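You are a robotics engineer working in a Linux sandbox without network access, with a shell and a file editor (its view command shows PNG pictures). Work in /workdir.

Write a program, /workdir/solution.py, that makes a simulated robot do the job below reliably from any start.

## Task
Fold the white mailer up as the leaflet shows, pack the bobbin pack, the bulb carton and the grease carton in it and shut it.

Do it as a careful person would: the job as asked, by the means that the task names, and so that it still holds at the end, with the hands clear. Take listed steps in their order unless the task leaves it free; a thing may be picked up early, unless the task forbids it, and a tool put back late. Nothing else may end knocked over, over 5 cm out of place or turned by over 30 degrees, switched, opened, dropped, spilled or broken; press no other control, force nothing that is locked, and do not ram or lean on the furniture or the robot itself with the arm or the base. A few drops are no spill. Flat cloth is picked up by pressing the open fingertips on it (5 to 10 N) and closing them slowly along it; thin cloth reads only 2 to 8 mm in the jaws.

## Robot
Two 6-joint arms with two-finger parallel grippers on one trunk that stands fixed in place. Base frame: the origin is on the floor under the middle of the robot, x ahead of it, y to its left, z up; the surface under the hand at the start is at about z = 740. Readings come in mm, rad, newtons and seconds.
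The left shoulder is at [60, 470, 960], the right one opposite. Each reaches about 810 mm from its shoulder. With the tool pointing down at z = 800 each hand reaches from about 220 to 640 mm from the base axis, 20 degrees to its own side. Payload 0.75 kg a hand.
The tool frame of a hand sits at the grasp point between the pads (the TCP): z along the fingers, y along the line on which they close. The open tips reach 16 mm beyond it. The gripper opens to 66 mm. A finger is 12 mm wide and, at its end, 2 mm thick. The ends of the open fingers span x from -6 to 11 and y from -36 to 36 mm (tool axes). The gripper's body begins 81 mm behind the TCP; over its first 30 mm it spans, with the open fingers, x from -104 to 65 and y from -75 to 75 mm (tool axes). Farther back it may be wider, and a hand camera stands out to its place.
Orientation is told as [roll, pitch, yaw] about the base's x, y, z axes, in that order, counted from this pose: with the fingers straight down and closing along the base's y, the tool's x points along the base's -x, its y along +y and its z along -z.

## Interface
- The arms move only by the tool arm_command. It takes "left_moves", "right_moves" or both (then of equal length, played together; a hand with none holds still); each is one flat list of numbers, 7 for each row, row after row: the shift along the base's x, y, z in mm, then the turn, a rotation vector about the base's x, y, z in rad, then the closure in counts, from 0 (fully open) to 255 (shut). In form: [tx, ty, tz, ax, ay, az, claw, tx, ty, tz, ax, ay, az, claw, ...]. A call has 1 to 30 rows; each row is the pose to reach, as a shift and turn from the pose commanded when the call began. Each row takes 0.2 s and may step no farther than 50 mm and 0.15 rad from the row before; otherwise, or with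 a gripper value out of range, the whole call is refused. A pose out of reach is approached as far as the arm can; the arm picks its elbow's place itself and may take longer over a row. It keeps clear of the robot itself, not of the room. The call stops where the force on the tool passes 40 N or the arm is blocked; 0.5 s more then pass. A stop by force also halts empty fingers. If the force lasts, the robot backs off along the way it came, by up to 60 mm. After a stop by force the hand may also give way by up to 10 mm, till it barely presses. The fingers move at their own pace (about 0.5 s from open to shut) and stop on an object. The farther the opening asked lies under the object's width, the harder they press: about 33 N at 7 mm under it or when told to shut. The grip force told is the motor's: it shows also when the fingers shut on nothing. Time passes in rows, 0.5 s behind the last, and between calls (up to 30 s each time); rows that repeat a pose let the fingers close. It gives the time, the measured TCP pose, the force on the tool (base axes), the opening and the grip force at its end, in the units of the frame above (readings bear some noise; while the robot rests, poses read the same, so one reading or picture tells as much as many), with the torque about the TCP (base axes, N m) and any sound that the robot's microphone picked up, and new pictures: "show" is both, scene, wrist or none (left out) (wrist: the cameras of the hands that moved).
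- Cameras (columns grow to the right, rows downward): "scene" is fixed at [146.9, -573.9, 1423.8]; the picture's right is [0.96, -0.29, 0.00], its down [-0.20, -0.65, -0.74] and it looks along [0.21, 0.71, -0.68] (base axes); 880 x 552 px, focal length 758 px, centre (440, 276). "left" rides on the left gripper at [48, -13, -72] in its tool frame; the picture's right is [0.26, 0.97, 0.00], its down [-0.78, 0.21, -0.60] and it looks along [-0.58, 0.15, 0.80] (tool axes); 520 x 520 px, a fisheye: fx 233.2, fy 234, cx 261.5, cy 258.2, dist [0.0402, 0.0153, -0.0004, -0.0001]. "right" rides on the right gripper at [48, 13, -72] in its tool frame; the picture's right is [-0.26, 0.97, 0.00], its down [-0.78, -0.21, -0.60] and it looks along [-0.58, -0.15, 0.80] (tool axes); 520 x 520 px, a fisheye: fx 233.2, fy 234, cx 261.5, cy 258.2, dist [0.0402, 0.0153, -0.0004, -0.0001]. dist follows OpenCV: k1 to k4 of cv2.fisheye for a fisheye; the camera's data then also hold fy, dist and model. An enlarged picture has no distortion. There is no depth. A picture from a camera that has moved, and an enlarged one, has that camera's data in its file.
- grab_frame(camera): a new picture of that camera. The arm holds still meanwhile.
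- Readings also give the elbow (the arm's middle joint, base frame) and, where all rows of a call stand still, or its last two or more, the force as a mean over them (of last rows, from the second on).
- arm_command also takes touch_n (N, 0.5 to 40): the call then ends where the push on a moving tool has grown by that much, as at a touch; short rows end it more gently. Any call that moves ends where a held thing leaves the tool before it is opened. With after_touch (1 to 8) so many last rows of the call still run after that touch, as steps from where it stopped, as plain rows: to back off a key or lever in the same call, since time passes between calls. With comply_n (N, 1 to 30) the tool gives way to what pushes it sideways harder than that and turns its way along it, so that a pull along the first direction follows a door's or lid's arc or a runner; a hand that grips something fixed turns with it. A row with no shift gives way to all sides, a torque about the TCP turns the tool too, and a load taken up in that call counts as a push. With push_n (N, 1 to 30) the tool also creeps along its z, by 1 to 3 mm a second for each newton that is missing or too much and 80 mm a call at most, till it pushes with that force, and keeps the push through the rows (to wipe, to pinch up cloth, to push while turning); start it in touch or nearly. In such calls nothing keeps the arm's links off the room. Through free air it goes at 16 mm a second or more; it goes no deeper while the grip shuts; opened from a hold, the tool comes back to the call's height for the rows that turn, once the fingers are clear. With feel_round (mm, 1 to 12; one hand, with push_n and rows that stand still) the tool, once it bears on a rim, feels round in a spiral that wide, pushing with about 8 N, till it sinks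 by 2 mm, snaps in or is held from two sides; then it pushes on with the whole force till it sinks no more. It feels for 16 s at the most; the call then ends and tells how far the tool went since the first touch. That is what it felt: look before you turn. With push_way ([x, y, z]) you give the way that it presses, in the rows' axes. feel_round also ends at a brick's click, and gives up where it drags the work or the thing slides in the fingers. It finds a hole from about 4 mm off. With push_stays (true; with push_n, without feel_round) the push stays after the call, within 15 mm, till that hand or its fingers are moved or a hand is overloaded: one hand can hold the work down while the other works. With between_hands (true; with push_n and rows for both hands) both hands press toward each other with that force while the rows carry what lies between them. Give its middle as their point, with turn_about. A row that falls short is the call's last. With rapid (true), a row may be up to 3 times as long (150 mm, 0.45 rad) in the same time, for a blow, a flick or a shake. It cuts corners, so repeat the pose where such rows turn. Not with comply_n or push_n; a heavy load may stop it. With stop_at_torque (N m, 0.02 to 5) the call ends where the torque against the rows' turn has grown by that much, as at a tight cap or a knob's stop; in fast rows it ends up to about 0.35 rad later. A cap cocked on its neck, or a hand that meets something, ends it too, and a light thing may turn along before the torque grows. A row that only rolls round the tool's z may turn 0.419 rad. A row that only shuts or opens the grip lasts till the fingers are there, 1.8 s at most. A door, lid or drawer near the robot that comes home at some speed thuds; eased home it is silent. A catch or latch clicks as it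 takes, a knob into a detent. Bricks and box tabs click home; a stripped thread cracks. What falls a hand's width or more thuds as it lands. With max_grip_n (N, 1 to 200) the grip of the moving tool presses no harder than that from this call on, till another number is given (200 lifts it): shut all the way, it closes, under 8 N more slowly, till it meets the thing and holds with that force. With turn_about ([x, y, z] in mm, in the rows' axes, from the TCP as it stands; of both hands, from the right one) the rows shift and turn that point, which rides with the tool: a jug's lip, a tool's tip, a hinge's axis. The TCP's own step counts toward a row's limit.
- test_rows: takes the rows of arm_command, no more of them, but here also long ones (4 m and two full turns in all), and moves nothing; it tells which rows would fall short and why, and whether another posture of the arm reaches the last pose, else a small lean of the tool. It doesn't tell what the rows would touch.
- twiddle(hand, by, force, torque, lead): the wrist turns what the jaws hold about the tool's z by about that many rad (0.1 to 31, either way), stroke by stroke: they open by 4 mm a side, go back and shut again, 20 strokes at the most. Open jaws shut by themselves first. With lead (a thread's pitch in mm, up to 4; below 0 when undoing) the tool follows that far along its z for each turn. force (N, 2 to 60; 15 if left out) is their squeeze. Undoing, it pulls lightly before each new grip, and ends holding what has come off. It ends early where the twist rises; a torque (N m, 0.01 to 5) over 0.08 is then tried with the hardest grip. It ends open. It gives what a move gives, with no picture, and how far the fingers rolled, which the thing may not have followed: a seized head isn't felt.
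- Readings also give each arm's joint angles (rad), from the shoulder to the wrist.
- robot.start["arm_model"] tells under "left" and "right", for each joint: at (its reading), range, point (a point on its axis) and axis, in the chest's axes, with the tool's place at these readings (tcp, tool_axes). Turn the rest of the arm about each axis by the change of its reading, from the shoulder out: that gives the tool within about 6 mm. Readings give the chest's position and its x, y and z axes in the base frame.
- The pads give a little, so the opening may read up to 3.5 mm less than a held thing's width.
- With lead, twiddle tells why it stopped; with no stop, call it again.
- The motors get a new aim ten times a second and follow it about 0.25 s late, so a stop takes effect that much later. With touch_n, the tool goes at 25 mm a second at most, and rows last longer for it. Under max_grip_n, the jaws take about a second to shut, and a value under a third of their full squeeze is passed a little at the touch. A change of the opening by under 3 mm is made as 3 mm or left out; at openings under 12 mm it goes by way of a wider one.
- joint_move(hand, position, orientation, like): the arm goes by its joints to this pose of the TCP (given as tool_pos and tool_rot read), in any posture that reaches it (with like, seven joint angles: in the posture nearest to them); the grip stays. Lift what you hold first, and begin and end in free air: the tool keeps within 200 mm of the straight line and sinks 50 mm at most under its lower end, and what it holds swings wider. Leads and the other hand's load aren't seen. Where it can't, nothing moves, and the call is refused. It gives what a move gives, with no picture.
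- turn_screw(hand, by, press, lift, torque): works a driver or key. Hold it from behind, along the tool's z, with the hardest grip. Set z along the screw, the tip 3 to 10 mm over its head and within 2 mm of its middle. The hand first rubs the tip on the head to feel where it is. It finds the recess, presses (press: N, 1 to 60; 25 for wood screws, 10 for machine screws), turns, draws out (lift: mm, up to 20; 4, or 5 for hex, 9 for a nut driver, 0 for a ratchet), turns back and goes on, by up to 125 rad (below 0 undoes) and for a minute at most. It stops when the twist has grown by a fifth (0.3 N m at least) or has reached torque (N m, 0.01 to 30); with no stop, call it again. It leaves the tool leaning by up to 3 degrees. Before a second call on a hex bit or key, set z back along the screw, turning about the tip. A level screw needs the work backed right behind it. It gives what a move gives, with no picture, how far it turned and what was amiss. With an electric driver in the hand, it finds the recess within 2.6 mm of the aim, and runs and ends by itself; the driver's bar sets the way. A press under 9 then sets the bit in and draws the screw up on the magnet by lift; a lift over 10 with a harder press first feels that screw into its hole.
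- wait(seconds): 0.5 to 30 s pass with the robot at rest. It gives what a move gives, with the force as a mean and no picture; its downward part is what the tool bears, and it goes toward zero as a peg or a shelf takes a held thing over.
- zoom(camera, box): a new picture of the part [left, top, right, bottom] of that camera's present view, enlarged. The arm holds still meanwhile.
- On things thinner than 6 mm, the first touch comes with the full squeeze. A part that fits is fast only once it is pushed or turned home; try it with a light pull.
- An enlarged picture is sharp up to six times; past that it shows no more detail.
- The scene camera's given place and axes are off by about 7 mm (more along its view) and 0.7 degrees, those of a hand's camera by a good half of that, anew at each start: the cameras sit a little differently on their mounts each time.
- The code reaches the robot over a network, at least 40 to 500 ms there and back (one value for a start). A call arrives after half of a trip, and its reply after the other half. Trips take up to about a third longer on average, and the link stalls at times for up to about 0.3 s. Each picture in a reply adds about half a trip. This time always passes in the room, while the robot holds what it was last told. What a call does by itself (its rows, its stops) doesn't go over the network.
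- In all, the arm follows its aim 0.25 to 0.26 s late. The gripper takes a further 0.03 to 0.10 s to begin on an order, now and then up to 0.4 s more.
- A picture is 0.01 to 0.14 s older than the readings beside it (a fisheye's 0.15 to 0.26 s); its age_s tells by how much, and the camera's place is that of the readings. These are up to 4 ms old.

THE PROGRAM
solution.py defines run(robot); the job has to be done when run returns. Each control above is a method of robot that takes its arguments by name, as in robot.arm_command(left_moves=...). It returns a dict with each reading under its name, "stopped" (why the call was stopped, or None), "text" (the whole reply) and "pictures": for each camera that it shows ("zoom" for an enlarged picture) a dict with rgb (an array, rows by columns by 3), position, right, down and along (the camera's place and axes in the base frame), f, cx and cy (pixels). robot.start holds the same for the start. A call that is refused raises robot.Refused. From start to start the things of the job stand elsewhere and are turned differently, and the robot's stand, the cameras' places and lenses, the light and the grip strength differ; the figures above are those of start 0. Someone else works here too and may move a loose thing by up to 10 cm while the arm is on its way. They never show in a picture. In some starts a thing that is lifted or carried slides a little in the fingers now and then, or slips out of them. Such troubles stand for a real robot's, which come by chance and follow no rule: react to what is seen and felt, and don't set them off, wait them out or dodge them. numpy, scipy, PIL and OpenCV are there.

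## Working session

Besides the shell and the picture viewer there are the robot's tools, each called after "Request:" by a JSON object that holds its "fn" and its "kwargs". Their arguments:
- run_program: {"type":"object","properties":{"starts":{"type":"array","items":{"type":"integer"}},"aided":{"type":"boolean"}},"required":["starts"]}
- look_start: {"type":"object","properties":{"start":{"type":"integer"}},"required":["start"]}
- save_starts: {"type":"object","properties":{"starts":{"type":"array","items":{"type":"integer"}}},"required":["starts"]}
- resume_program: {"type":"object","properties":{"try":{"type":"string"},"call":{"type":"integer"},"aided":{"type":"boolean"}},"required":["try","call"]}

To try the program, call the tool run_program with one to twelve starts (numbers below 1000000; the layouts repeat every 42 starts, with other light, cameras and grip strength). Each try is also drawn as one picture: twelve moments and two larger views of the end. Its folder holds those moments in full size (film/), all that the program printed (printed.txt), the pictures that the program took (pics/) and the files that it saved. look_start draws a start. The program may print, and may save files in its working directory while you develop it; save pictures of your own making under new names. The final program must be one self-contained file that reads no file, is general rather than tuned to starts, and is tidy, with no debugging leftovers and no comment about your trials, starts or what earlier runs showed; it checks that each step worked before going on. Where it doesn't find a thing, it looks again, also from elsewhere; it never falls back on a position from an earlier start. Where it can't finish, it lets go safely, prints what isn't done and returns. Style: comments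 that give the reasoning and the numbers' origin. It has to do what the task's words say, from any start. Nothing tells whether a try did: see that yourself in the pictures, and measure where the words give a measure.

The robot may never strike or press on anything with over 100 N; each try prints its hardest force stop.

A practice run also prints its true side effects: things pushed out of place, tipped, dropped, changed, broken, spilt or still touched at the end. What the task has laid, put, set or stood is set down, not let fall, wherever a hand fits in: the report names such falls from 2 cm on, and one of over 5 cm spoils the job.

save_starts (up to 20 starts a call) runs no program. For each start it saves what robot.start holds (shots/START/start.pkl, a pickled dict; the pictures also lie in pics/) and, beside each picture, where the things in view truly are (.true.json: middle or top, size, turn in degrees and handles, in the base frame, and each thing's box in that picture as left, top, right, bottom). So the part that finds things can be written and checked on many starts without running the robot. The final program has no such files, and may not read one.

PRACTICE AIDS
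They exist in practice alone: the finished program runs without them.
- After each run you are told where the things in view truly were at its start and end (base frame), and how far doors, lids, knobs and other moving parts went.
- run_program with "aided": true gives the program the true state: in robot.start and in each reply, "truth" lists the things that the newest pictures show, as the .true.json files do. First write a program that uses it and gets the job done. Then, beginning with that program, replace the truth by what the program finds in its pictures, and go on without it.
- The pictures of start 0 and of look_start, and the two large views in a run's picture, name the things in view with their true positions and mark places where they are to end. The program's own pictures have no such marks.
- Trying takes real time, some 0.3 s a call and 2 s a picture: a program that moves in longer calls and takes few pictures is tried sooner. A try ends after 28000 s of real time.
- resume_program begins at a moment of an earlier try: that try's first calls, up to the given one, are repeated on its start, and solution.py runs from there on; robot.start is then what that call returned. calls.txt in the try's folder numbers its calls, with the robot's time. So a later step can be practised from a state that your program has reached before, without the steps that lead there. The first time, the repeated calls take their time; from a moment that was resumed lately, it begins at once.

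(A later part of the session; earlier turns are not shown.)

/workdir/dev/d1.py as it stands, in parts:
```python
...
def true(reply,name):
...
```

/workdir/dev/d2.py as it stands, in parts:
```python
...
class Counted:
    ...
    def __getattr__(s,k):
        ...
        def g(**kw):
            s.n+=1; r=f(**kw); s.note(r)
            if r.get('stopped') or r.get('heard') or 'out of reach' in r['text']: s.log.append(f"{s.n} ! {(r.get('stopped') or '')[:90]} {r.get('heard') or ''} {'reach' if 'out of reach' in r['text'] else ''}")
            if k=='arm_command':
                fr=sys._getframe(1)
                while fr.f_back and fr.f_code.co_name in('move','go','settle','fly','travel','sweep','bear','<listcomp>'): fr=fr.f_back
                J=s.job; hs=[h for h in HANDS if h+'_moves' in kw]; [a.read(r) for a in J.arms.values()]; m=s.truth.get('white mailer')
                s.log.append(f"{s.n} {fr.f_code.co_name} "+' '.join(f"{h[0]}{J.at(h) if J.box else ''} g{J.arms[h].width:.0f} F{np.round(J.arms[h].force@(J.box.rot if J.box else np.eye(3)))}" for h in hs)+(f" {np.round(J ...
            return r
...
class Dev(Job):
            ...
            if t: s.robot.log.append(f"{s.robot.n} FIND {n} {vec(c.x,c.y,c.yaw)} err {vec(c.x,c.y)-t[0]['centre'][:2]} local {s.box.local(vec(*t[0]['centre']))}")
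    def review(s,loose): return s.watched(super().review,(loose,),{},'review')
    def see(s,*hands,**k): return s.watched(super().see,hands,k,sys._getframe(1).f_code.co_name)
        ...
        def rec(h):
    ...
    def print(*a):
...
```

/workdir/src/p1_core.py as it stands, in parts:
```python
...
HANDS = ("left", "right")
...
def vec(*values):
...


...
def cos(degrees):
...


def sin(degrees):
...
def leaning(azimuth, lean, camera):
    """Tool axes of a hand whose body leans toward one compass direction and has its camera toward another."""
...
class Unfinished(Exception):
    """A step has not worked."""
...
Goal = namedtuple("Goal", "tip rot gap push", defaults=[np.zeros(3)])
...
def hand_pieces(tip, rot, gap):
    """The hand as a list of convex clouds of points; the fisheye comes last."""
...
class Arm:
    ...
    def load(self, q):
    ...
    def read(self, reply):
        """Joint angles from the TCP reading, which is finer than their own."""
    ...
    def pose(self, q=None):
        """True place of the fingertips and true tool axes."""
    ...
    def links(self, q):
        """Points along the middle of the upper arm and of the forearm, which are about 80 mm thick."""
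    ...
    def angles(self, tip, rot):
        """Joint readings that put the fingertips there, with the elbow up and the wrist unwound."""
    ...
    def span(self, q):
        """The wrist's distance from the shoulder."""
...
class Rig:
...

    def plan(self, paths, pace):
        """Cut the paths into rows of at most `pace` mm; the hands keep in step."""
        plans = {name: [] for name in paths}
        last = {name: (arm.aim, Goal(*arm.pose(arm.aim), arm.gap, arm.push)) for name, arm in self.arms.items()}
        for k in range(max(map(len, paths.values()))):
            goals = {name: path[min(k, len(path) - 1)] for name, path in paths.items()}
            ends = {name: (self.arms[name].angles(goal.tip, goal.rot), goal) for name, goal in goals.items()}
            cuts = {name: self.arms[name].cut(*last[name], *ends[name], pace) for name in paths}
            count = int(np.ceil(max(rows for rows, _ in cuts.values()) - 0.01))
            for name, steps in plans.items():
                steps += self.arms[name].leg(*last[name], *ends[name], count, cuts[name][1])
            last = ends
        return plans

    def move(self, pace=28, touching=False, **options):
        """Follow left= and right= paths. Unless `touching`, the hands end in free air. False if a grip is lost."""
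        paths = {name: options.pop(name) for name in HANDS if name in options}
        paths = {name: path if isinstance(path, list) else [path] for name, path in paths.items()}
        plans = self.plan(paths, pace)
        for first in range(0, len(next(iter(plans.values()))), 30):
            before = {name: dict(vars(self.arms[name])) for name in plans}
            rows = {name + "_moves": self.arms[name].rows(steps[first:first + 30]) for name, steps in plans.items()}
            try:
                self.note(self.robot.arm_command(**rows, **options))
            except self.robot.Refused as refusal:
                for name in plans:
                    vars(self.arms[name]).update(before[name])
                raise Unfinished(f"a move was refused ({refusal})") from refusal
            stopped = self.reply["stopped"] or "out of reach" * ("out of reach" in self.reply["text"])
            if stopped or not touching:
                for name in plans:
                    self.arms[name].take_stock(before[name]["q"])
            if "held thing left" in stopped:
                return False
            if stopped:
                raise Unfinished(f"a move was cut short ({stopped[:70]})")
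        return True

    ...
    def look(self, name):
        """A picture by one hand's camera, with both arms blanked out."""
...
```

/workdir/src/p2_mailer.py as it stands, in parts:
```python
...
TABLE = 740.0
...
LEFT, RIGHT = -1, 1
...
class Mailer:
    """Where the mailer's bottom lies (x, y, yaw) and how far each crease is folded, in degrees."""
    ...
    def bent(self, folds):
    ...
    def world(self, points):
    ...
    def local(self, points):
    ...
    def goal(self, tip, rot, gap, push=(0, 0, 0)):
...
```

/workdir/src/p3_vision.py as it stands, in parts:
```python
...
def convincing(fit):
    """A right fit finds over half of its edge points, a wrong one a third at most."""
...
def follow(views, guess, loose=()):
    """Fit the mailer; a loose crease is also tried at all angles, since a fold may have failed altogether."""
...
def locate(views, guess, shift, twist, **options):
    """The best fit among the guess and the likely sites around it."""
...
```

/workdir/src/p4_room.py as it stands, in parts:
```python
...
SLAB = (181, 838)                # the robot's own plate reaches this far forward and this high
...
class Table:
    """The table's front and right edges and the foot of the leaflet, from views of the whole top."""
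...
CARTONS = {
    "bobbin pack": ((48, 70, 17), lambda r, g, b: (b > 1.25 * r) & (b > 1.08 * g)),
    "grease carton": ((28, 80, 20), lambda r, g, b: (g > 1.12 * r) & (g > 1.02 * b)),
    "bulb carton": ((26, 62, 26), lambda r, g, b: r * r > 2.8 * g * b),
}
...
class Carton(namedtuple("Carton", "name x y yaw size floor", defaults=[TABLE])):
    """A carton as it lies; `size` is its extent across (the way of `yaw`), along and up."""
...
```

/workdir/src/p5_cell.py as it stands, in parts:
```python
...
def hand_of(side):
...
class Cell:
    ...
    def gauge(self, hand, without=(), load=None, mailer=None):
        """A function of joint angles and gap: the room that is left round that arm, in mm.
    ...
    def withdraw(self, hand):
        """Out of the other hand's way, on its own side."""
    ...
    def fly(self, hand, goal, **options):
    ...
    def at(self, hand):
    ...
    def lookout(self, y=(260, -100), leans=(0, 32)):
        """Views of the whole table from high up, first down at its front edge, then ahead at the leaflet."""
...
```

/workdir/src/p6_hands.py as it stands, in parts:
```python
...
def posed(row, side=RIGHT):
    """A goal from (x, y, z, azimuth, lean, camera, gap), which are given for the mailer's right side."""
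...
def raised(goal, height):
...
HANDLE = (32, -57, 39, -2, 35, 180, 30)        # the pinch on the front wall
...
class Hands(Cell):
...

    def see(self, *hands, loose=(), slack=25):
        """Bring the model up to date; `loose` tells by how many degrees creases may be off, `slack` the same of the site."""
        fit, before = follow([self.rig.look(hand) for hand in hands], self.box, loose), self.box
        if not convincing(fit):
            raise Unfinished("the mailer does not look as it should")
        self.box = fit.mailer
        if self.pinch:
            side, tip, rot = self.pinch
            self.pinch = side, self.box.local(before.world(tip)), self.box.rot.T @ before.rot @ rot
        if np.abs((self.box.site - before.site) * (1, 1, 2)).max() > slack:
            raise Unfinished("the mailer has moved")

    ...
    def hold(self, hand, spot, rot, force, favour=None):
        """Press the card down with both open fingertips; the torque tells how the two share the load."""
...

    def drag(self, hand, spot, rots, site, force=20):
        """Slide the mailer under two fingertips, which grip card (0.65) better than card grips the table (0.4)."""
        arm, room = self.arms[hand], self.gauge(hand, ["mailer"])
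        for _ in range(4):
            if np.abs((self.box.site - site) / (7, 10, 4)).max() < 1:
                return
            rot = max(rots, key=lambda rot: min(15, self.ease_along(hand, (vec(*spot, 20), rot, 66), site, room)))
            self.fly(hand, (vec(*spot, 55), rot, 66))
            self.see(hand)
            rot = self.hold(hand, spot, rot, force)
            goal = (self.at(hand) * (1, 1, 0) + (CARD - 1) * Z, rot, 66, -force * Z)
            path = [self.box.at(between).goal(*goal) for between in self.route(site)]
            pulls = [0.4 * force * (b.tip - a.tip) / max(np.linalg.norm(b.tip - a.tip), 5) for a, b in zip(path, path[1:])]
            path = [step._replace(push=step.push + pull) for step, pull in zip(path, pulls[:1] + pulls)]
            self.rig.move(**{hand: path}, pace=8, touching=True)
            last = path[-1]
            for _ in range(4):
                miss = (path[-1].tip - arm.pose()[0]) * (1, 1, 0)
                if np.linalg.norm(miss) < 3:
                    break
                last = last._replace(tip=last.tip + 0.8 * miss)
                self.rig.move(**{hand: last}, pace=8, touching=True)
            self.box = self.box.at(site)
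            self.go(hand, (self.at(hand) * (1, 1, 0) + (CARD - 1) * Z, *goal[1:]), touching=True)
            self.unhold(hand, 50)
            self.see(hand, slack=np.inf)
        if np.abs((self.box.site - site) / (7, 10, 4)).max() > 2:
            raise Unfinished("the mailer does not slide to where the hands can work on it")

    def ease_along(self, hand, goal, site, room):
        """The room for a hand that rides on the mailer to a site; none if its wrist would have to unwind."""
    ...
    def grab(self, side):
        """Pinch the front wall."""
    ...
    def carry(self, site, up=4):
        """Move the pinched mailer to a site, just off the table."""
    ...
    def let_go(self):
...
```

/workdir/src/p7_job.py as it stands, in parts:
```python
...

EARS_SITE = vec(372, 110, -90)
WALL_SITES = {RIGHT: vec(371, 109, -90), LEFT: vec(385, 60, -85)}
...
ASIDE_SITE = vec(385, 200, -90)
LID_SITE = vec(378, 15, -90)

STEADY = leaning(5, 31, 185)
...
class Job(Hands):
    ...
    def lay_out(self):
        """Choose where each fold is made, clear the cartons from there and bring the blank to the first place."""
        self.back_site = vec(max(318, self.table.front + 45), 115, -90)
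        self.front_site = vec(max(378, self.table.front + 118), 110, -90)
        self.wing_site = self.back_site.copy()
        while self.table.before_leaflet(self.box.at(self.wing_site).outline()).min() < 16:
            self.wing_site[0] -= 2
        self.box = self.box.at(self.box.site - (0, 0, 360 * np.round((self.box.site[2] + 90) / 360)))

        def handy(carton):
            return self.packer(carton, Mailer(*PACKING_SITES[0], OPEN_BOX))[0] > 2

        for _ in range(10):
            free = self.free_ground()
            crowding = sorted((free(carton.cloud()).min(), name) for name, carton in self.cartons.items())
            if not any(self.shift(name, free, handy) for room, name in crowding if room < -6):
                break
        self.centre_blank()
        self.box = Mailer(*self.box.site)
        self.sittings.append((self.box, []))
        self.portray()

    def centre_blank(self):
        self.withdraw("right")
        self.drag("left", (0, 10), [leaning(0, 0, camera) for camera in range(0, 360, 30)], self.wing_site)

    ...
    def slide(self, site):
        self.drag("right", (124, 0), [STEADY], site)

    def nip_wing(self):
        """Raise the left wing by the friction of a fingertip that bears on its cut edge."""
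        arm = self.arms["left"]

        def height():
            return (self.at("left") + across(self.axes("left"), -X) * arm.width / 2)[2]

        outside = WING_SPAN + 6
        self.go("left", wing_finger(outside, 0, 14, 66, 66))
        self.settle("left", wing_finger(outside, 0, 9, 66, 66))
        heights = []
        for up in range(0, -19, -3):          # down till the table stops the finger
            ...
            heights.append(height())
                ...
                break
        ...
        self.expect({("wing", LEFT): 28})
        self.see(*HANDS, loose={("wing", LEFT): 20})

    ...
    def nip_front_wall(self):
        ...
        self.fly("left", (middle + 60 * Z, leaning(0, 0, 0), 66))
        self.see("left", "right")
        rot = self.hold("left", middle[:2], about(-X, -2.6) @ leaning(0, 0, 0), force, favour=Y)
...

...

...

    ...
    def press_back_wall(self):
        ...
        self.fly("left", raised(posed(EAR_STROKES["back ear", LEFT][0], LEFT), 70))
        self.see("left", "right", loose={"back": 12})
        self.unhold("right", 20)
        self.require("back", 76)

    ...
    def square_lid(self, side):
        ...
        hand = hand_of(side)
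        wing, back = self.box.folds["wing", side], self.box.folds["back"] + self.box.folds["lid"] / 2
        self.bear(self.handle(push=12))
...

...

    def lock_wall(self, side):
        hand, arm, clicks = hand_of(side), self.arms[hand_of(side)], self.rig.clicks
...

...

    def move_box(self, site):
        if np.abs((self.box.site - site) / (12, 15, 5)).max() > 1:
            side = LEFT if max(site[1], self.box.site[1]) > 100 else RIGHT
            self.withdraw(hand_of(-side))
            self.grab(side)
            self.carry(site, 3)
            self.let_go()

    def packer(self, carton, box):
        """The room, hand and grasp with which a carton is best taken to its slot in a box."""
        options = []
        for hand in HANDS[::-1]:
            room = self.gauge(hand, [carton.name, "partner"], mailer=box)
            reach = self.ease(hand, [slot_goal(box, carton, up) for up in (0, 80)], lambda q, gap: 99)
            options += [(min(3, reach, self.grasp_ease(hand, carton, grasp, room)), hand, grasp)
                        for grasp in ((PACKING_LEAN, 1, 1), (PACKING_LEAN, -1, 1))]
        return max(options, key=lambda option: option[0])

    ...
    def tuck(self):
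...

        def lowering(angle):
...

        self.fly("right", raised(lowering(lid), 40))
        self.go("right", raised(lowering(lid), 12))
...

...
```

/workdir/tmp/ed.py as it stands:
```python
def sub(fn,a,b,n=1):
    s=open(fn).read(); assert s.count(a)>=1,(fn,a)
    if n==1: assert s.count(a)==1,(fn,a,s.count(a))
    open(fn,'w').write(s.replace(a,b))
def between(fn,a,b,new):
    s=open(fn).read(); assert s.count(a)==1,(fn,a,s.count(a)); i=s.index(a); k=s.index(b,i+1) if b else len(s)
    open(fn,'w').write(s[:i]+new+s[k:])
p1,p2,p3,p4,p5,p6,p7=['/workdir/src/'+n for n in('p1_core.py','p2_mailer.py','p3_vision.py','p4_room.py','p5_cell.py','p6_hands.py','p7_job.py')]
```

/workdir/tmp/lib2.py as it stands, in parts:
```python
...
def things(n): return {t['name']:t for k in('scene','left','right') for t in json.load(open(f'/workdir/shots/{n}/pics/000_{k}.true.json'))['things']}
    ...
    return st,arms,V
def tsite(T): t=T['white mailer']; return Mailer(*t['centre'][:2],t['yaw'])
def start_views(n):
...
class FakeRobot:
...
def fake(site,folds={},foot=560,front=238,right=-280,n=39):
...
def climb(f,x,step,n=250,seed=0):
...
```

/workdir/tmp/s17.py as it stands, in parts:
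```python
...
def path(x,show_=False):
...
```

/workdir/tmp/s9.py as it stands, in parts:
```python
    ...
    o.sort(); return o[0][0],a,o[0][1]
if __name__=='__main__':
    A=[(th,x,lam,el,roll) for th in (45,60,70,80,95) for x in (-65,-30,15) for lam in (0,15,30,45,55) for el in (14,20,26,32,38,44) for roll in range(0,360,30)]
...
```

```bash
cd /workdir && python3 - <<'E'
exec(open('/workdir/tmp/ed.py').read())
sub(p7,'''        wing, back = self.box.folds["wing", side], self.box''','''        wing, back = min(self.box.folds["wing", side], 26), self.box''')
sub(p1,'''    def plan(self, paths, pace):''','''    def plan(self, paths, pace, touching):''')
sub(p1,'''            cuts = {name''','''            if touching and any(np.abs(ends[name][0] - last[name][0]).max() > 1.8 for name in paths):
                raise Unfinished("the wrist would have to unwind in the middle of the work")
            cuts = {name''')
sub(p1,'self.plan(paths, pace)','self.plan(paths, pace, touching)')
between(p6,'    def drag(self','            rot = self.hold(hand, spot, rot, force)','''    def drag(self, hand, holds, site, force=20):
        """Slide the mailer under two fingertips, which grip card (0.65) better than card grips the table (0.4).

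        `holds` are (spot, axes) to choose from. They lie on narrow panels: a wide one cannot be turned on the spot.
        """
        arm, room = self.arms[hand], self.gauge(hand, ["mailer"])

        def worth(hold):
            stroke = np.linalg.norm(self.box.at(site).world((*hold[0], 0)) - self.box.world((*hold[0], 0)))
            slip = max(0, 1.5 * abs(site[2] - self.box.site[2]) - stroke)
            return min(12, self.ease_along(hand, (vec(*hold[0], 20), hold[1], 66), site, room)) - 0.2 * slip

        for _ in range(5):
            if np.abs((self.box.site - site) / (7, 10, 4)).max() < 1:
                return
            spot, rot = max(holds, key=worth)
            self.fly(hand, (vec(*spot, 55), rot, 66))
            self.see(hand)
''')
sub(p6,'self.see(hand, slack=np.inf)','self.see(hand, search=48)')
between(p6,'    def see(self','    def review','''    def see(self, *hands, loose=(), search=0):
        """Bring the model up to date; `loose` tells by how many degrees creases may be off, `search` the same of the site."""
        views, before = [self.rig.look(hand) for hand in hands], self.box
        fit = locate(views, before, search, search / 2) if search else follow(views, before, loose)
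        if not convincing(fit):
            raise Unfinished("the mailer does not look as it should")
        self.box = fit.mailer
        if self.pinch:
            side, tip, rot = self.pinch
            self.pinch = side, self.box.local(before.world(tip)), self.box.rot.T @ before.rot @ rot
        if np.abs((self.box.site - before.site) * (1, 1, 2)).max() > 25 and not search:
            raise Unfinished("the mailer has moved")

''')
sub(p7,'''self.drag("left", (0, 10), [leaning(0, 0, camera) for camera in range(0, 360, 30)], self.wing_site)''','''self.drag("left", [((x, 0), leaning(0, 0, camera)) for x in (-110, 110, -168, 168) for camera in (0, 180, 25, -25, 155, 205)],
                  self.wing_site)''')
sub(p7,'self.drag("right", (124, 0), [STEADY], site)','self.drag("right", [((124, 0), STEADY)], site)')
sub(p7,'''        self.see("left", "right", loose={"back": 12})
''','''        self.see(*HANDS, loose={"back": 12, "front": 8, ("wing", LEFT): 10, ("back ear", LEFT): 10, ("back ear", RIGHT): 10})
''')
sub(p7,'self.see("left", "right"','self.see(*HANDS',0)
E
cat > tmp/dry.py <<'E'
"""Kinematic dry run of the whole job: margins to joint limits, span, room."""
from lib2 import *
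import collections
class Dry(Job):
    def __init__(s,n,seed,noise=1):
        super().__init__(FakeRobot(n)); s.r=r=np.random.default_rng(seed); s.noise=noise; s.rec=collections.defaultdict(lambda:dict()); s.robot.wait=lambda **k:None; s.calls=0
        T=things(n); t=T['white mailer']; s.box=Mailer(*t['centre'][:2],t['yaw']); s.T=T
        for a in s.arms.values(): a.offsets=np.radians(r.normal(size=6)*(1,.6,.6,2,2,2))*noise
        s.rig.move=s.move; s.rig.settle=lambda **k:None; s.rig.reply={h+'_torque':[0,0,0] for h in HANDS}; s.rig.look=lambda h:None; s.watch=True
    def move(s,pace=28,touching=False,**o):
        paths={h:(o[h] if isinstance(o[h],list) else [o[h]]) for h in HANDS if h in o}
        fr=sys._getframe(1)
        while fr.f_code.co_name in('move','go','settle','fly','travel','sweep','bear','<listcomp>','unhold'): fr=fr.f_back
        tag=s.tag+':'+fr.f_code.co_name; free=sys._getframe(1).f_code.co_name=='travel'
        plans=s.rig.plan(paths,pace,touching); s.calls+=1
        for h,steps in plans.items():
            a=s.arms[h]; room=s.gauge(h,['mailer',*s.cartons]) if s.watch else None
            for q,gap,push in steps[::-3]:
                m=dict(lim=np.degrees(min((q-a.limits[:,0]).min(),(a.limits[:,1]-q).min())),span=600-a.span(q))
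                if not free: m['q5']=np.degrees(q[4])
                if room: m['room']=room(q,gap)
                for k,v in m.items(): s.rec[tag+':'+h[0]][k]=min(v,s.rec[tag+':'+h[0]].get(k,1e9))
            a.q=a.aim=steps[-1][0]; a.gap=steps[-1][1]; a.width=max(a.gap,2.5); a.push=steps[-1][2]
        if fr.f_code.co_name=='lock_wall': s.rig.clicks+=2
        return True
    def see(s,*h,loose=(),search=0):
        b=s.box; s.box=b.at(b.site+s.r.normal(size=3)*(1.5,1.5,.8)*s.noise).bent({k:b.folds[k]+s.r.normal()*3*s.noise for k in loose})
        if s.pinch: side,tip,rot=s.pinch; s.pinch=side,s.box.local(b.world(tip)),s.box.rot.T@b.rot@rot
    def portray(s,count=7): pass
    def holds(s,h,c): return True
    def find_cartons(s,names,views=()):
        for n in names: s.cartons[n]=s.cartons[n]._replace(x=s.last[0],y=s.last[1])
    def put(s,a,g): s.last=g.tip; return super().put(a,g)
    def survey(s):
        import lay; s.table=lay.table(s.n); s.cartons=lay.cartons(s.n); s.lookout()
    def go_all(s,last=99):
        global fit_carton
        import lib2; lib2.fit_carton=lambda v,name,floor=740:(s.cartons[name],1)
        for k,(name,step,cr) in list(enumerate(s.steps()))[:last]:
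            s.tag=str(k); step[0](*step[1:])
def dry(n,seed,last=99,noise=1):
    J=Dry(n,seed,noise); J.n=n; err=''
    try: J.go_all(last)
    except Unfinished as e: err=f'{J.tag}: {e}'
    return J,err
if __name__=='__main__':
    for n in map(int,sys.argv[1:]):
        t0=time.time(); J,err=dry(n,n); lim=dict(lim=10,span=8,q5=16,room=-3)
        print(n,J.calls,f'{time.time()-t0:.0f}s',err,'|',' '.join(f"{t} {k}{v:.0f}" for t,m in J.rec.items() for k,v in m.items() if v<lim[k]),flush=True)
E
ls tmp/*.py | tr '\n' ' '; ls tmp/*.pkl; ls shots | wc -l; python3 - <<'E'
import json
for t in json.load(open('/workdir/shots/4/pics/000_scene.true.json'))['things']:
    if 'white mailer ' not in t['name']: print(t)
E
```

```text
tmp/a.py tmp/brief.py tmp/cam.py tmp/clear.py tmp/dp.py tmp/dry.py tmp/ed.py tmp/fit0.py tmp/fr.py tmp/fr2.py tmp/geo.py tmp/kin.py tmp/lib.py tmp/lib2.py tmp/mosaic.py tmp/opt.py tmp/rect.py tmp/s1.py tmp/s10.py tmp/s11.py tmp/s12.py tmp/s13.py tmp/s14.py tmp/s15.py tmp/s16.py tmp/s17.py tmp/s18.py tmp/s19.py tmp/s2.py tmp/s20.py tmp/s21.py tmp/s22.py tmp/s23.py tmp/s24.py tmp/s25.py tmp/s26.py tmp/s27.py tmp/s28.py tmp/s3.py tmp/s4.py tmp/s5.py tmp/s6.py tmp/s7.py tmp/s8.py tmp/s9.py tmp/t1.py tmp/t10.py tmp/t11.py tmp/t12.py tmp/t13.py tmp/t14.py tmp/t15.py tmp/t16.py tmp/t17.py tmp/t18.py tmp/t2.py tmp/t3.py tmp/t4.py tmp/t5.py tmp/t6.py tmp/t7.py tmp/t8.py tmp/t9.py tmp/cal.pkl
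tmp/s7.pkl
tmp/startcal.pkl
46
{'name': 'white mailer', 'centre': [348.0, 274.0, 741.0], 'size': [166.0, 108.0, 3.0], 'yaw': -109.0, 'tilt': 0, 'foot_top_z': [740.0, 743.0], 'box': [419, 326, 535, 422]}
{'name': 'bobbin pack', 'centre': [511.0, -134.0, 748.0], 'size': [48.0, 70.0, 17.0], 'yaw': 127.0, 'tilt': 0, 'foot_top_z': [740.0, 757.0]}
{'name': 'bulb carton', 'centre': [409.0, -70.0, 753.0], 'size': [26.0, 62.0, 26.0], 'yaw': -29.0, 'tilt': 0, 'foot_top_z': [740.0, 766.0], 'box': [479, 214, 512, 244]}
{'name': 'grease carton', 'centre': [533.0, 81.0, 750.0], 'size': [28.0, 80.0, 20.0], 'yaw': -123.0, 'tilt': 0, 'foot_top_z': [740.0, 760.0], 'box': [390, 249, 428, 286]}
```

```bash
cd /workdir && grep -l "table" tmp/s*.py tmp/t*.py | tr '\n' ' '; sed -n 1,30p tmp/t11.py | cut -c1-220; python3 -c "
import pickle; d=pickle.load(open('/workdir/tmp/s7.pkl','rb')); print(type(d), str(d)[:600])"; ls shots | tr '\n' ' '
```

```text
tmp/t5.py from lib2 import *
for side,site in((1,EARS_SITE),(-1,WALL_SITES[1])):
  for WING_RISE in (25,35,45):
    for w,b in ((50,80),(42,88),(20,90),(0,93),(-16,90)) if side<0 else ((0,78),(0,93)):
        F={'back':b,'front':88,('wing',side):w}; F.update({(e,s):85 for e in('front ear','back ear') for s in(-1,1)})
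        if side<0: F.update({(e,1):90 for e in('outer','top','inner')})
        J=fake(site,F,foot=550); put(J,hand_of(-side),handle(-side)); h=hand_of(side); g=wing_hold(side,w,b,56)
        print(side,WING_RISE,w,b,why(J,h,g,2),'||',why(J,h,backed(g,60),2))
<class 'list'> [(np.float64(-35.68381562793621), (45, -65, 0, 14, 0), 'reach:656'), (np.float64(-35.98561845914736), (45, -65, 0, 14, 30), 'reach:657'), (np.float64(-58.08062622858982), (45, -65, 0, 14, 60), 'd405-table:-48'), (np.float64(-60.32104134409022), (45, -65, 0, 14, 90), 'd405-table:-50'), (np.float64(-58.08062622858982), (45, -65, 0, 14, 120), 'd405-table:-48'), (np.float64(-36.89392687646779), (45, -65, 0, 14, 150), 'reach:659'), (np.float64(-36.73337746970799), (45, -65, 0, 14, 180), 'reach:658'), (np.float64(-36.43226072511328), (45, -65, 0, 14, 210), 'reach:658'), (np.float64(-36.0710096901101
0 1 10 11 12 13 14 15 16 17 18 19 2 20 21 22 23 24 25 26 27 28 29 3 30 31 32 33 34 35 36 37 38 39 4 40 41 42 43 44 45 5 6 7 8 9 
```

```bash
cd /workdir/tmp && cat > lay.py <<'E'
from lib2 import *
import lib2
def table(n):
    c=f'/workdir/tmp/tables/{n}.pkl'; os.makedirs('/workdir/tmp/tables',exist_ok=True)
    if not os.path.exists(c):
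        arms,V,m=start_views(n); pickle.dump(Table(V,m).__dict__,open(c,'wb'))
    t=Table.__new__(Table); t.__dict__.update(pickle.load(open(c,'rb'))); return t
def cartons(n):
    T=things(n); return {k:Carton(k,*T[k]['centre'][:2],T[k]['yaw'],vec(*CARTONS[k][0])) for k in CARTONS}
if __name__=='__main__':
    for n in range(42):
        try: t=table(n); m=things(n)['white mailer']; print(n,m['centre'][:2],m['yaw'],round(t.front),round(t.right),None if t.foot is None else (round(t.foot[2]),round(np.degrees(np.arctan2(*t.foot[0][1::-1]))),t.foot[3].round()),[k for k in CARTONS if k not in things(n)])
        except Exception as e: print(n,repr(e))
E
python3 lay.py
```

```text
0 [300.0, 117.0] -119.0 188 -296 (646, 7, array([-192.,  238.])) []
1 [432.0, 214.0] -96.0 240 -296 (682, -9, array([-43., 389.])) []
2 [372.0, 146.0] -65.0 234 -284 (690, 3, array([ 72., 356.])) []
3 [432.0, 289.0] -109.0 238 -184 (706, 2, array([-86., 339.])) []
4 [348.0, 274.0] -109.0 232 -184 (610, -11, array([140., 566.])) []
5 [348.0, 119.0] -56.0 228 -332 (650, -5, array([-144.,  282.])) []
6 [396.0, 310.0] -61.0 224 -180 (682, -2, array([-25., 396.])) []
7 [271.0, 106.0] -97.0 120 -298 (550, -9, array([ 87., 416.])) []
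8 [312.0, 184.0] -88.0 120 -236 None []
9 [351.0, 98.0] -68.0 240 -286 (634, -11, array([ 13., 441.])) []
10 [481.0, 259.0] -68.0 272 -236 (762, 0, array([ 88., 406.])) []
11 [322.0, 234.0] -99.0 188 -228 (630, 6, array([-94., 335.])) []
12 [339.0, 206.0] -30.0 184 -284 (658, 3, array([-77., 354.])) []
13 [413.0, 257.0] -59.0 228 -194 (634, -13, array([ 92., 517.])) []
14 [290.0, 262.0] -65.0 156 -194 (602, -3, array([ 90., 520.])) []
15 [375.0, 184.0] -81.0 242 -224 (670, -2, array([-67., 362.])) []
16 [266.0, 178.0] -87.0 184 -288 (610, -2, array([-189.,  240.])) []
17 [420.0, 167.0] -74.0 232 -288 (610, -16, array([ 53., 485.])) []
18 [345.0, 162.0] -96.0 236 -276 (698, 3, array([-113.,  312.])) []
19 [254.0, 184.0] -81.0 172 -236 (590, 6, array([-153.,  279.])) []
20 [413.0, 266.0] -93.0 242 -188 (730, 6, array([-68., 352.])) []
21 [367.0, 243.0] -69.0 238 -230 (714, 4, array([-84., 341.])) []
22 [353.0, 249.0] -87.0 230 -228 (662, -9, array([ 92., 522.])) []
23 [350.0, 103.0] -63.0 230 -284 (638, -10, array([ 52., 484.])) []
24 [351.0, 172.0] -110.0 232 -282 (694, 9, array([-126.,  299.])) []
25 [357.0, 223.0] -88.0 238 -268 (690, -4, array([-28., 400.])) []
26 [363.0, 170.0] -126.0 232 -286 (638, -11, array([-14., 413.])) []
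27 [361.0, 107.0] -87.0 232 -288 (666, -4, array([-78., 347.])) []
28 [402.0, 322.0] -100.0 238 -426 (722, 3, array([231., 519.])) []
29 [448.0, 202.0] -163.0 236 -236 (698, -2, array([ 23., 450.])) []
30 [350.0, 214.0] -76.0 222 -188 (698, 3, array([  7., 436.])) []
31 [393.0, 93.0] 4.0 176 -280 (662, 7, array([-126.,  263.])) []
32 [345.0, 169.0] -76.0 242 -276 (722, 0, array([-106.,  322.])) []
33 [388.0, 215.0] -81.0 232 -288 (646, -5, array([-80., 346.])) []
34 [300.0, 137.0] -80.0 188 -332 (614, -8, array([ -4., 425.])) []
35 [378.0, 144.0] -121.0 236 -292 (662, -2, array([-141.,  287.])) []
36 [435.0, 228.0] -148.0 232 -284 (690, -4, array([ 20., 445.])) []
37 [402.0, 243.0] -81.0 206 -198 (722, 4, array([ 90., 382.])) []
38 [418.0, 329.0] -56.0 272 -132 (734, -3, array([191., 607.])) []
39 [320.0, 115.0] -90.0 236 -284 (718, 5, array([-155.,  271.])) []
40 [390.0, 159.0] 12.0 180 -236 (594, -10, array([126., 512.])) []
41 [313.0, 87.0] -92.0 228 -288 (674, 8, array([-38., 301.])) []
```

```bash
cd /workdir/tmp && (timeout 560 python3 dry.py 0 2 4 7 10 38 > dry_a.txt 2>&1 &  timeout 560 python3 dry.py 19 29 31 40 14 6 > dry_b.txt 2>&1; wait); cat dry_a.txt dry_b.txt | cut -c1-900
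```

```text
0 272 59s  | 2:nip_wing:l room-14 3:front_wall:l lim9 3:front_wall:l room-7 5:press_back_wall:l lim2 6:ear:l room-6 15:prefold:r room-3 16:tuck:l lim4
2 290 77s  | 2:nip_wing:l room-14 3:front_wall:l room-7 5:press_back_wall:l lim3 12:pick:r lim7 12:put:r lim10 15:prefold:r room-3 16:tuck:l lim3 16:tuck:r span7
4 206 44s 11: the wrist would have to unwind in the middle of the work | 2:nip_wing:l room-14 3:front_wall:l room-12 5:press_back_wall:l lim3 6:ear:l room-5 11:grab:l lim6 11:grab:l room-25 11:grab:l q59 11:carry:l q59 11:carry:l room-23
7 281 59s  | 2:nip_wing:l room-14 3:front_wall:l room-8 5:press_back_wall:l lim3 6:ear:l room-7 15:prefold:r room-3 16:tuck:l lim4 16:tuck:r room-6
10 259 49s 16: the left arm's joints do not allow the pose at [446.  16. 782.] | 2:nip_wing:l room-14 5:press_back_wall:l lim2 6:ear:l room-8 10:pick:r lim10 15:prefold:r lim2 15:prefold:r room-17 15:leave_flap:r lim7 16:tuck:l lim0
38 225 76s 12: the wrist would have to unwind in the middle of the work | 1:pick:r lim7 1:put:r lim2 2:nip_wing:l room-14 5:press_back_wall:l lim5 10:pick:r lim4 10:put:r lim1 11:pick:r lim2 11:put:r lim6 12:grab:l lim4 12:grab:l room-19 12:grab:l q54 12:carry:l q54 12:carry:l room-17
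19 290 63s  | 1:pick:r lim7 1:put:r lim8 1:drag:l lim10 2:nip_wing:l room-14 3:front_wall:l lim9 3:front_wall:l room-6 5:press_back_wall:l lim2 15:prefold:r room-3 16:tuck:l lim5 16:tuck:r span2 16:tuck:r room-4
29 281 47s  | 2:nip_wing:l room-14 3:front_wall:l room-10 5:press_back_wall:l lim4 6:ear:l room-9 15:prefold:r lim9 15:prefold:r room-4 16:tuck:l lim4 16:tuck:r span5 16:tuck:r room-3
31 290 54s  | 2:nip_wing:l room-14 3:front_wall:l room-13 5:press_back_wall:l lim4 15:prefold:r room-3 16:tuck:l lim8 16:tuck:r span7 16:tuck:r room-5
40 272 69s  | 2:nip_wing:l room-14 3:front_wall:l lim7 3:front_wall:l room-8 5:press_back_wall:l lim1 15:prefold:r room-3 16:tuck:l lim4 16:tuck:r span6
14 299 69s  | 1:put:r lim8 2:nip_wing:l room-14 3:front_wall:l room-7 5:press_back_wall:l lim5 7:ear:r q514 12:pick:r lim8 15:prefold:r room-3 16:tuck:l lim4
6 277 83s 16: the left arm's joints do not allow the pose at [453.  23. 782.] | 1:pick:r lim3 1:put:r lim8 2:nip_wing:l room-14 3:front_wall:l room-10 5:press_back_wall:l lim4 6:ear:l room-3 15:prefold:r lim9 15:prefold:r room-6 16:tuck:l lim6
```

```bash
cd /workdir/tmp && python3 - <<'E'
exec(open('/workdir/tmp/ed.py').read())
sub('dry.py',"""                for k,v in m.items(): s.rec[tag+':'+h[0]][k]=min(v,s.rec[tag+':'+h[0]].get(k,1e9))
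""","""                R=s.rec[tag+':'+h[0]]
                for k,v in m.items():
                    if v<R.get(k,1e9):
                        R[k]=v
                        if v<LIM[k]: s.info[tag+':'+h[0],k]=f"q{np.degrees(q).round()}@{s.box.local(a.pose(q)[0]).round()} {s.box.site.round()}"+(why(s,h,Goal(*a.pose(q),gap),1,['mailer',*s.cartons]) if k=='room' else '')
""")
sub('dry.py',"class Dry(Job):","LIM=dict(lim=10,span=8,q5=16,room=-3)\nclass Dry(Job):")
sub('dry.py',"s.calls=0","s.calls=0; s.info={}")
sub('dry.py',"s.box=b.at(b.site+s.r.normal(size=3)*(1.5,1.5,.8)*s.noise)","s.box=b.at(b.site+s.r.normal(size=3)*(1.2,1.2,.6)*s.noise)")
between('dry.py',"if __name__",None,"""if __name__=='__main__':
    verbose='-v' in sys.argv
    for n in map(int,[a for a in sys.argv[1:] if a!='-v']):
        t0=time.time(); J,err=dry(n,n)
        print(n,J.calls,f'{time.time()-t0:.0f}s',err,'|',' '.join(('\\n   ' if verbose else '')+f"{t} {k}{v:.0f}"+(' '+J.info[t,k].replace('. ',' ').replace('  ',' ') if verbose else '') for t,m in J.rec.items() for k,v in m.items() if v<LIM[k] and 'nip_wing' not in t),flush=True)
""")
E
(timeout 560 python3 dry.py -v 10 > dry_a.txt 2>&1 &  timeout 560 python3 dry.py -v 29 > dry_b.txt 2>&1; wait); cat dry_a.txt dry_b.txt | cut -c1-200
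```

```text
10 259 58s 16: the left arm's joints do not allow the pose at [445.  18. 782.] | 
   5:press_back_wall:l lim2 q[ 30  68  53  57 105 -129.]@[12 58 56.] [317 111 -91.] 
   6:ear:l room-7 q[ 28 11 155 120 31 -55.]@[-144 -93  49.] [370 112 -89.]rail@120-slab:-7 
   10:pick:r lim10 q[ 36  42  72  -3  50 -165.]@[252 40 68.] [361 57 -56.] 
   15:prefold:r lim4 q[ 54 44 125 171 86 -98.]@[ 42 -53 116.] [379 15 -93.] 
   15:prefold:r room-14 q[ 55  48 124 171  91 -106.]@[ 42 -59 103.] [379 15 -93.]motor@240-slab:-14 
   15:leave_flap:r lim9 q[ 51 32 126 166 67 -74.]@[ 42 -29 148.] [379 15 -93.] 
   16:tuck:l lim3 q[ 24 67 46 57 92 -28.]@[-98 87 63.] [378 12 -95.]
29 281 49s  | 
   3:front_wall:l room-10 q[ 65 34 101 -12 42 164.]@[ 35 -101  10.] [378 111 -91.]rail@100-slab:-10 
   5:press_back_wall:l lim4 q[ 28  66  56  58 103 -129.]@[12 58 56.] [321 115 -89.] 
   6:ear:l room-7 q[ 27 10 155 121 31 -54.]@[-144 -93  49.] [369 111 -89.]rail@120-slab:-7 
   15:prefold:r lim9 q[ 53 44 125 166 85 -97.]@[ 42 -53 116.] [376 19 -90.] 
   15:prefold:r room-3 q[ 53  49 123 166  90 -105.]@[ 42 -59 103.] [376 19 -90.]rail@120-table:-3 
   16:tuck:l lim3 q[ 30 67 51 63 80 -26.]@[-12 67 42.] [377 21 -90.] 
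   16:tuck:r span6 q[ 55 51 34 10 90 -33.]@[-12 -4 177.] [377 20 -90.]
```

```bash
cd /workdir/tmp && cat > t19.py <<'E'
from dry import *
import lib2
G=collections.defaultdict(list)
class Rec(Dry):
    def move(s,pace=28,touching=False,**o):
        fr=sys._getframe(1)
        while fr.f_code.co_name in('move','go','settle','fly','travel','sweep','bear','<listcomp>','unhold'): fr=fr.f_back
        free=sys._getframe(1).f_code.co_name=='travel'; nm=fr.f_code.co_name
        if nm not in('withdraw','lookout','drag','pick','put','carry'):
            for h in HANDS:
                if h in o:
                    P=o[h] if isinstance(o[h],list) else [o[h]]
                    for g in (P[-1:] if free else P): G[tuple(s.box.site.round())].append((h,s.tag+nm,s.box.local(g.tip),s.box.rot.T@g.rot,g.gap))
        return super().move(pace,touching,**o)
J=Rec(39,0,0); J.n=39; J.watch=False; J.go_all()
for k in G:
    U=[]
    for g in G[k]:
        if not any(g[0]==u[0] and np.abs(g[2]-u[2]).max()<8 and np.abs(g[3]-u[3]).max()<.1 for u in U): U.append(g)
    G[k]=U; print(k,len(U),sorted({u[1] for u in U}))
pickle.dump(dict(G),open('goals.pkl','wb'))
E
python3 t19.py
cat > t20.py <<'E'
from lib2 import *
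G=pickle.load(open('goals.pkl','rb'))
def margins(site,goals,foot=550):
    J=margins.J; b=Mailer(*site); out=[]
    for h,tag,tip,rot,gap in goals:
        a=J.arms[h]; g=b.goal(tip,rot,gap)
        try: q=a.angles(g.tip,g.rot)
        except Unfinished: out.append((-99,tag+h[0]+' unreach')); continue
        own=np.vstack(hand_pieces(0,np.eye(3),gap)); P=np.vstack([own@g.rot.T+g.tip,a.links(q)[12:]]); need=np.r_[np.clip(-.13*own[:,2]-1,0,14),[55]*8]; s=P[:,::2]-SLAB
        slab=(np.linalg.norm(s.clip(0),axis=1)+s.max(1).clip(None,0)-need).min()
        leaf=(((foot-P[:,0])*cos(35)+(P[:,2]-TABLE)*sin(35))-need).min()
        lim=np.degrees(np.minimum(q-margins.L[:,0],margins.L[:,1]-q))*(2,6,3,2,2,2)
        t=f'{tag}{h[0]}{tip.round()}'
        out+=[(605-a.span(q),t+' span'),(lim.min(),t+f' lim{lim.argmin()+1}'),(3*(np.degrees(q[4])-10),t+' q5'),(2*slab+20,t+' slab'),(2*leaf+20,t+' leaf')]
    return sorted(out)
margins.J=fake((380,100,-90)); margins.L=margins.J.arms['left'].limits.copy()
for a in margins.J.arms.values(): a.limits=a.limits*2
def top(M):
    seen=set(); o=[]
    for v,t in M:
        k=(t.split('[')[0],t.split()[-1])
        if k not in seen: seen.add(k); o.append(f"{v:.0f} {t}".replace('. ',' ').replace('  ',' '))
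        if len(o)==3: return ' | '.join(o)
if __name__=='__main__':
  for k in list(G)[int(sys.argv[1])::2]:
    if len(G[k])<4: continue
    f=lambda x:min(45,margins(x,G[k])[0][0])-.05*np.abs((x-k)*(1,1,2)).sum()
    x,b=climb(f,k,(10,12,4),70)
    print(np.array(k),top(margins(k,G[k]))); print('   ->',x.round(),top(margins(x,G[k])),flush=True)
E
(python3 t20.py 0 > a.txt & python3 t20.py 1 > b.txt; wait); cat a.txt b.txt
```

```text
(np.float64(320.0), np.float64(115.0), np.float64(-90.0)) 36 ['2hold', '2nip_wing', '2start_back_wall', '2take_wing', '3hold']
(np.float64(378.0), np.float64(110.0), np.float64(-90.0)) 26 ['3front_wall', '3hold', '3nip_front_wall']
(np.float64(318.0), np.float64(115.0), np.float64(-90.0)) 30 ['4hold', '4lift_back_wall', '5hold', '5press_back_wall']
(np.float64(372.0), np.float64(110.0), np.float64(-90.0)) 48 ['6ear', '6ears', '6hold', '7ear', '7ears', '7hold', '8grab', '8square_lid']
(np.float64(371.0), np.float64(109.0), np.float64(-90.0)) 27 ['8let_go', '8lock_wall', '8roll_wall', '9grab', '9square_lid']
(np.float64(385.0), np.float64(60.0), np.float64(-85.0)) 17 ['9lock_wall', '9roll_wall']
(np.float64(362.0), np.float64(58.0), np.float64(-56.0)) 2 ['9let_go']
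(np.float64(345.0), np.float64(75.0), np.float64(-45.0)) 5 ['10let_go', '10pack', '11pack', '12pack']
(np.float64(378.0), np.float64(15.0), np.float64(-90.0)) 76 ['13fold_wing', '13leave_flap', '13let_go', '13take_flap', '14fold_wing', '14leave_flap', '14take_flap', '15leave_flap', '15prefold', '16shut', '16tuck']
[320. 115. -90.] 12 2nip_wingl[-89 165 -13.] leaf | 31 2start_back_wallr[ 45 -10  3.] q5 | 35 2holdr[ 50 120 14.] lim6
   -> [317. 114. -83.] 44 2holdr[ 50 120  2.] span | 44 2start_back_wallr[ 45 -10  3.] q5 | 45 2nip_wingl[-89 165 -13.] leaf
[318. 115. -90.] 18 5press_back_walll[ 4 61 56.] lim2 | 20 5press_back_walll[-5 64 56.] leaf | 40 4lift_back_walll[-69 115 36.] leaf
   -> [312. 115. -85.] 46 5press_back_walll[-5 64 56.] leaf | 47 4lift_back_walll[-69 30 31.] lim6 | 47 5press_back_walll[ 4 61 56.] lim2
[371. 109. -90.] 41 8roll_wallr[ 72 -20 12.] span | 48 8lock_wallr[ 80 -20 12.] span | 49 8roll_walll[-32 -57 41.] q5
   -> [370. 104. -90.] 46 8roll_wallr[ 72 -20 12.] span | 47 8roll_walll[-32 -57 41.] q5 | 48 9grabr[ 32 -57 39.] q5
[378.  15. -90.] -34 16tuckl[-98 87 63.] leaf | 12 16tuckr[-12 -4 177.] span | 12 16tuckl[-12 67 42.] lim2
   -> [369.  15. -86.] -1 13fold_wingr[ 82 90 107.] leaf | -1 16tuckl[-12 67 42.] leaf | 1 16tuckr[-12 -38 71.] slab
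[378. 110. -90.] 3 3front_walll[ 35 -101  10.] slab | 23 3front_walll[ 35 -101  10.] lim6 | 46 3nip_front_walll[ 24 -90 45.] lim6
   -> [413. 133. -96.] 46 3front_walll[ 35 -101  10.] lim6 | 54 3nip_front_walll[ 24 -75 30.] span | 58 3front_walll[ 35 -101  10.] slab
[372. 110. -90.] 16 6earl[-150 -95  57.] slab | 35 7earr[ 39 -31 19.] span | 37 7earr[52 30 19.] q5
   -> [386.  75. -91.] 44 6earl[-55 -30 17.] q5 | 44 7earr[66 22 21.] q5 | 50 8grabl[-32 -57 39.] q5
[385.  60. -85.] 53 9roll_walll[-135 -29  62.] lim6 | 58 9roll_wallr[ 32 -57 41.] q5 | 61 9roll_walll[-135 -29  62.] q5
   -> [385.  60. -85.] 53 9roll_walll[-135 -29  62.] lim6 | 58 9roll_wallr[ 32 -57 41.] q5 | 61 9roll_walll[-135 -29  62.] q5
[345.  75. -45.] 20 11packr[-34  4 97.] lim6 | 33 10packr[ 1 4 92.] lim6 | 36 12packr[35 4 99.] span
   -> [322.  68. -53.] 45 12packr[35 4 99.] span | 46 11packr[-34  4 97.] lim6 | 55 10packr[ 1 4 92.] span
```

```bash
cd /workdir/tmp && cat > t21.py <<'E'
from t20 import *
k=[k for k in G if k[1]==15][0]
def top(M,n=7):
    seen=set(); o=[]
    for v,t in M:
        k=(t.split('[')[0],t.split()[-1])
        if k not in seen: seen.add(k); o.append(f"{v:.0f} {t}".replace('. ',' ').replace('  ',' '))
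        if len(o)==n: return ' | '.join(o)
for s in [(378,15,-90),(378,15,-86),(378,10,-83),(382,15,-86),(376,5,-80)]:
    print(s,top(margins(s,G[k],575)))
E
python3 t21.py
```

```text
(378, 15, -90) 7 16tuckl[-98 87 63.] leaf | 12 16tuckr[-12 -4 177.] span | 12 16tuckl[-12 67 42.] lim2 | 20 15prefoldr[ 42 -59 103.] slab | 21 16tuckr[-12 -38 71.] slab | 23 15prefoldr[ 42 -59 103.] lim4 | 30 16tuckl[-12 67 42.] span
(378, 15, -86) 10 16tuckr[-12 -4 177.] span | 18 16tuckr[-12 -38 71.] slab | 25 16tuckl[-12 67 42.] leaf | 28 13fold_wingr[ 82 90 107.] leaf | 32 13fold_wingr[ 82 90 107.] span | 37 16tuckl[-12 67 42.] lim2 | 38 15prefoldr[ 42 -59 103.] lim4
(378, 10, -83) 10 13fold_wingr[ 82 90 107.] leaf | 13 16tuckr[-12 -4 177.] span | 16 16tuckr[-12 -38 71.] slab | 19 13fold_wingr[ 82 90 107.] span | 20 13fold_wingr[ 82 90 107.] lim2 | 33 16tuckl[-12 67 42.] leaf | 45 16shutr[-10 -53 111.] span
(382, 15, -86) 8 16tuckr[-12 -4 177.] span | 18 16tuckl[-12 67 42.] leaf | 22 13fold_wingr[ 82 90 107.] leaf | 25 16tuckr[-12 -38 71.] slab | 29 13fold_wingr[ 82 90 107.] span | 32 16tuckl[-12 67 42.] lim2 | 39 15prefoldr[ 42 -59 103.] lim4
(376, 5, -80) -12 13fold_wingr[ 82 90 107.] lim2 | -5 13fold_wingr[ 82 90 107.] leaf | 7 13fold_wingr[ 82 90 107.] span | 12 16tuckr[-12 -38 71.] slab | 17 16tuckr[-12 -4 177.] span | 46 16tuckl[-12 67 42.] leaf | 50 16shutr[-10 -53 111.] span
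```

```bash
cd /workdir && python3 - <<'E'
exec(open('/workdir/tmp/ed.py').read())
sub(p7,'EARS_SITE = vec(372, 110, -90)','EARS_SITE = vec(383, 107, -90)')
sub(p7,'LID_SITE = vec(378, 15, -90)','LID_SITE = vec(378, 15, -86)\nHANDOVER_SITE = vec(375, 105, -90)')
sub(p7,'''        self.back_site = vec(max(318, self.table.front + 45), 115, -90)
        self.front_site = vec(max(378, self.table.front + 118), 110, -90)
        self.wing_site = self.back_site.copy()
''','''        self.back_site = vec(max(315, self.table.front + 45), 120, -86)
        self.front_site = vec(max(398, self.table.front + 120), 118, -93)
        self.wing_site = vec(self.back_site[0], 115, -88)
''')
between(p7,'    def move_box(self','    def packer','''    def move_box(self, site):
        """Carry the box by its front wall; where neither hand can go the whole way, each takes a part."""
        rooms = {side: self.gauge(hand_of(side), ["mailer", "partner"]) for side in (RIGHT, LEFT)}

        def ease(side, end):
            goals = [self.box.at(at).goal(*posed(HANDLE, side)) for at in np.linspace(self.box.site, end, 4)]
            return min(10, self.ease(hand_of(side), goals, rooms[side]))

        for end in [site] if max(ease(side, site) for side in rooms) > 3 else [HANDOVER_SITE, site]:
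            if np.abs((self.box.site - end) / (8, 10, 3)).max() > 1:
                side = max(rooms, key=lambda side: ease(side, end))
                self.withdraw(hand_of(-side))
                self.grab(side)
                self.carry(end, 3)
                self.let_go()

''')
sub(p7,'self.fly("right", raised(lowering(lid), 40))','self.fly("right", (lowering(lid)[0] + (20, 0, 36), *first[1:3]))')
E
cd tmp; (timeout 560 python3 dry.py 4 10 38 7 > dry_a.txt 2>&1 &  timeout 560 python3 dry.py 6 29 40 12 > dry_b.txt 2>&1; wait); cat dry_a.txt dry_b.txt | cut -c1-400
```

```text
4 208 55s 11: the grease carton lies where no hand can take it | 5:press_back_wall:l lim7 11:carry:r lim9 11:let_go:r lim9
10 281 60s 16: the lid panel stands at 86 degrees only | 5:press_back_wall:l lim6 10:pick:r lim10 13:fold_wing:r lim9 15:prefold:r room-3 16:tuck:l lim1
38 227 82s 12: the bulb carton lies where no hand can take it | 1:pick:r lim7 1:put:r lim2 5:press_back_wall:l lim8 10:pick:r lim4 10:put:r lim1 11:pick:r lim2 11:put:r lim6 12:carry:r lim9 12:let_go:r lim9
7 281 42s  | 5:press_back_wall:l lim7 13:fold_wing:r lim7 15:prefold:r room-3 16:tuck:l lim8 16:tuck:r room-6
6 299 90s  | 1:pick:r lim3 1:put:r lim8 5:press_back_wall:l lim8 13:fold_wing:r lim10 15:prefold:r room-3 16:tuck:l lim4
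29 281 63s  | 5:press_back_wall:l lim8 13:fold_wing:r lim8 15:prefold:r room-3 16:tuck:l lim7 16:tuck:r room-4
40 281 58s  | 5:press_back_wall:l lim6 7:ear:r lim10 13:fold_wing:r lim7 15:prefold:r room-3 16:tuck:l lim7
12 281 59s  | 5:press_back_wall:l lim8 12:pick:r lim8 12:put:r lim10 13:fold_wing:r lim8 15:prefold:r room-3 16:tuck:l lim7 16:tuck:r room-7
```

```bash
cd /workdir/tmp && cat > t22.py <<'E'
from dry import *
class V(Dry):
    def shift(s,name,free,handy):
        c=s.cartons[name]; r=super().shift(name,free,handy); d=s.cartons[name]
        print(s.tag,'shift',name[:4],r,vec(c.x,c.y,c.yaw),'->',vec(d.x,d.y,d.yaw),'box',s.box.site.round()); return r
    def carry(s,site,up=4):
        if int(s.tag)>9: print(s.tag,'carry',s.pinch[0],site)
        return super().carry(site,up)
for n in map(int,sys.argv[1:]):
    J=V(n,n); J.n=n; J.watch=False
    try: J.go_all(13)
    except Unfinished as e: print(e,{k[:4]:vec(c.x,c.y,c.yaw) for k,c in J.cartons.items()})
    print(n,J.table.front,J.table.right,J.table.foot[2])
E
(python3 t22.py 4 > a.txt & python3 t22.py 38 > b.txt; wait); cat a.txt b.txt
```

```text
1 shift grea False [ 533.   81. -123.] -> [ 533.   81. -123.] box [ 348.  274. -109.]
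1 shift bulb True [409. -70. -29.] -> [ 305. -145.  270.] box [ 348.  274. -109.]
1 shift grea False [ 533.   81. -123.] -> [ 533.   81. -123.] box [ 348.  274. -109.]
10 shift bobb True [ 511. -134.  127.] -> [ 410. -130.   90.] box [362.  58. -56.]
11 shift grea False [ 533.   81. -123.] -> [ 533.   81. -123.] box [363.  57. -57.]
11 carry 1 [385. 200. -90.]
11 shift grea False [ 533.   81. -123.] -> [ 533.   81. -123.] box [385. 200. -90.]
the grease carton lies where no hand can take it {'grea': array([ 533.,   81., -123.]), 'bulb': array([ 305., -145.,  270.])}
4 232.0 -184.0 610
1 shift bobb True [352.  38. 165.] -> [560. -70. 120.] box [418. 329. -56.]
1 shift bulb False [636. 122. -63.] -> [636. 122. -63.] box [418. 329. -56.]
1 shift grea True [400. -59. 175.] -> [680. -85. 120.] box [418. 329. -56.]
1 shift bulb False [636. 122. -63.] -> [636. 122. -63.] box [418. 329. -56.]
11 shift grea True [680. -85. 120.] -> [545. -85. 105.] box [362.  58. -56.]
12 shift bulb False [636. 122. -63.] -> [636. 122. -63.] box [364.  59. -56.]
12 carry 1 [385. 200. -90.]
12 shift bulb False [636. 122. -63.] -> [636. 122. -63.] box [385. 200. -90.]
the bulb carton lies where no hand can take it {'bulb': array([636., 122., -63.])}
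38 272.0 -132.0 734
```

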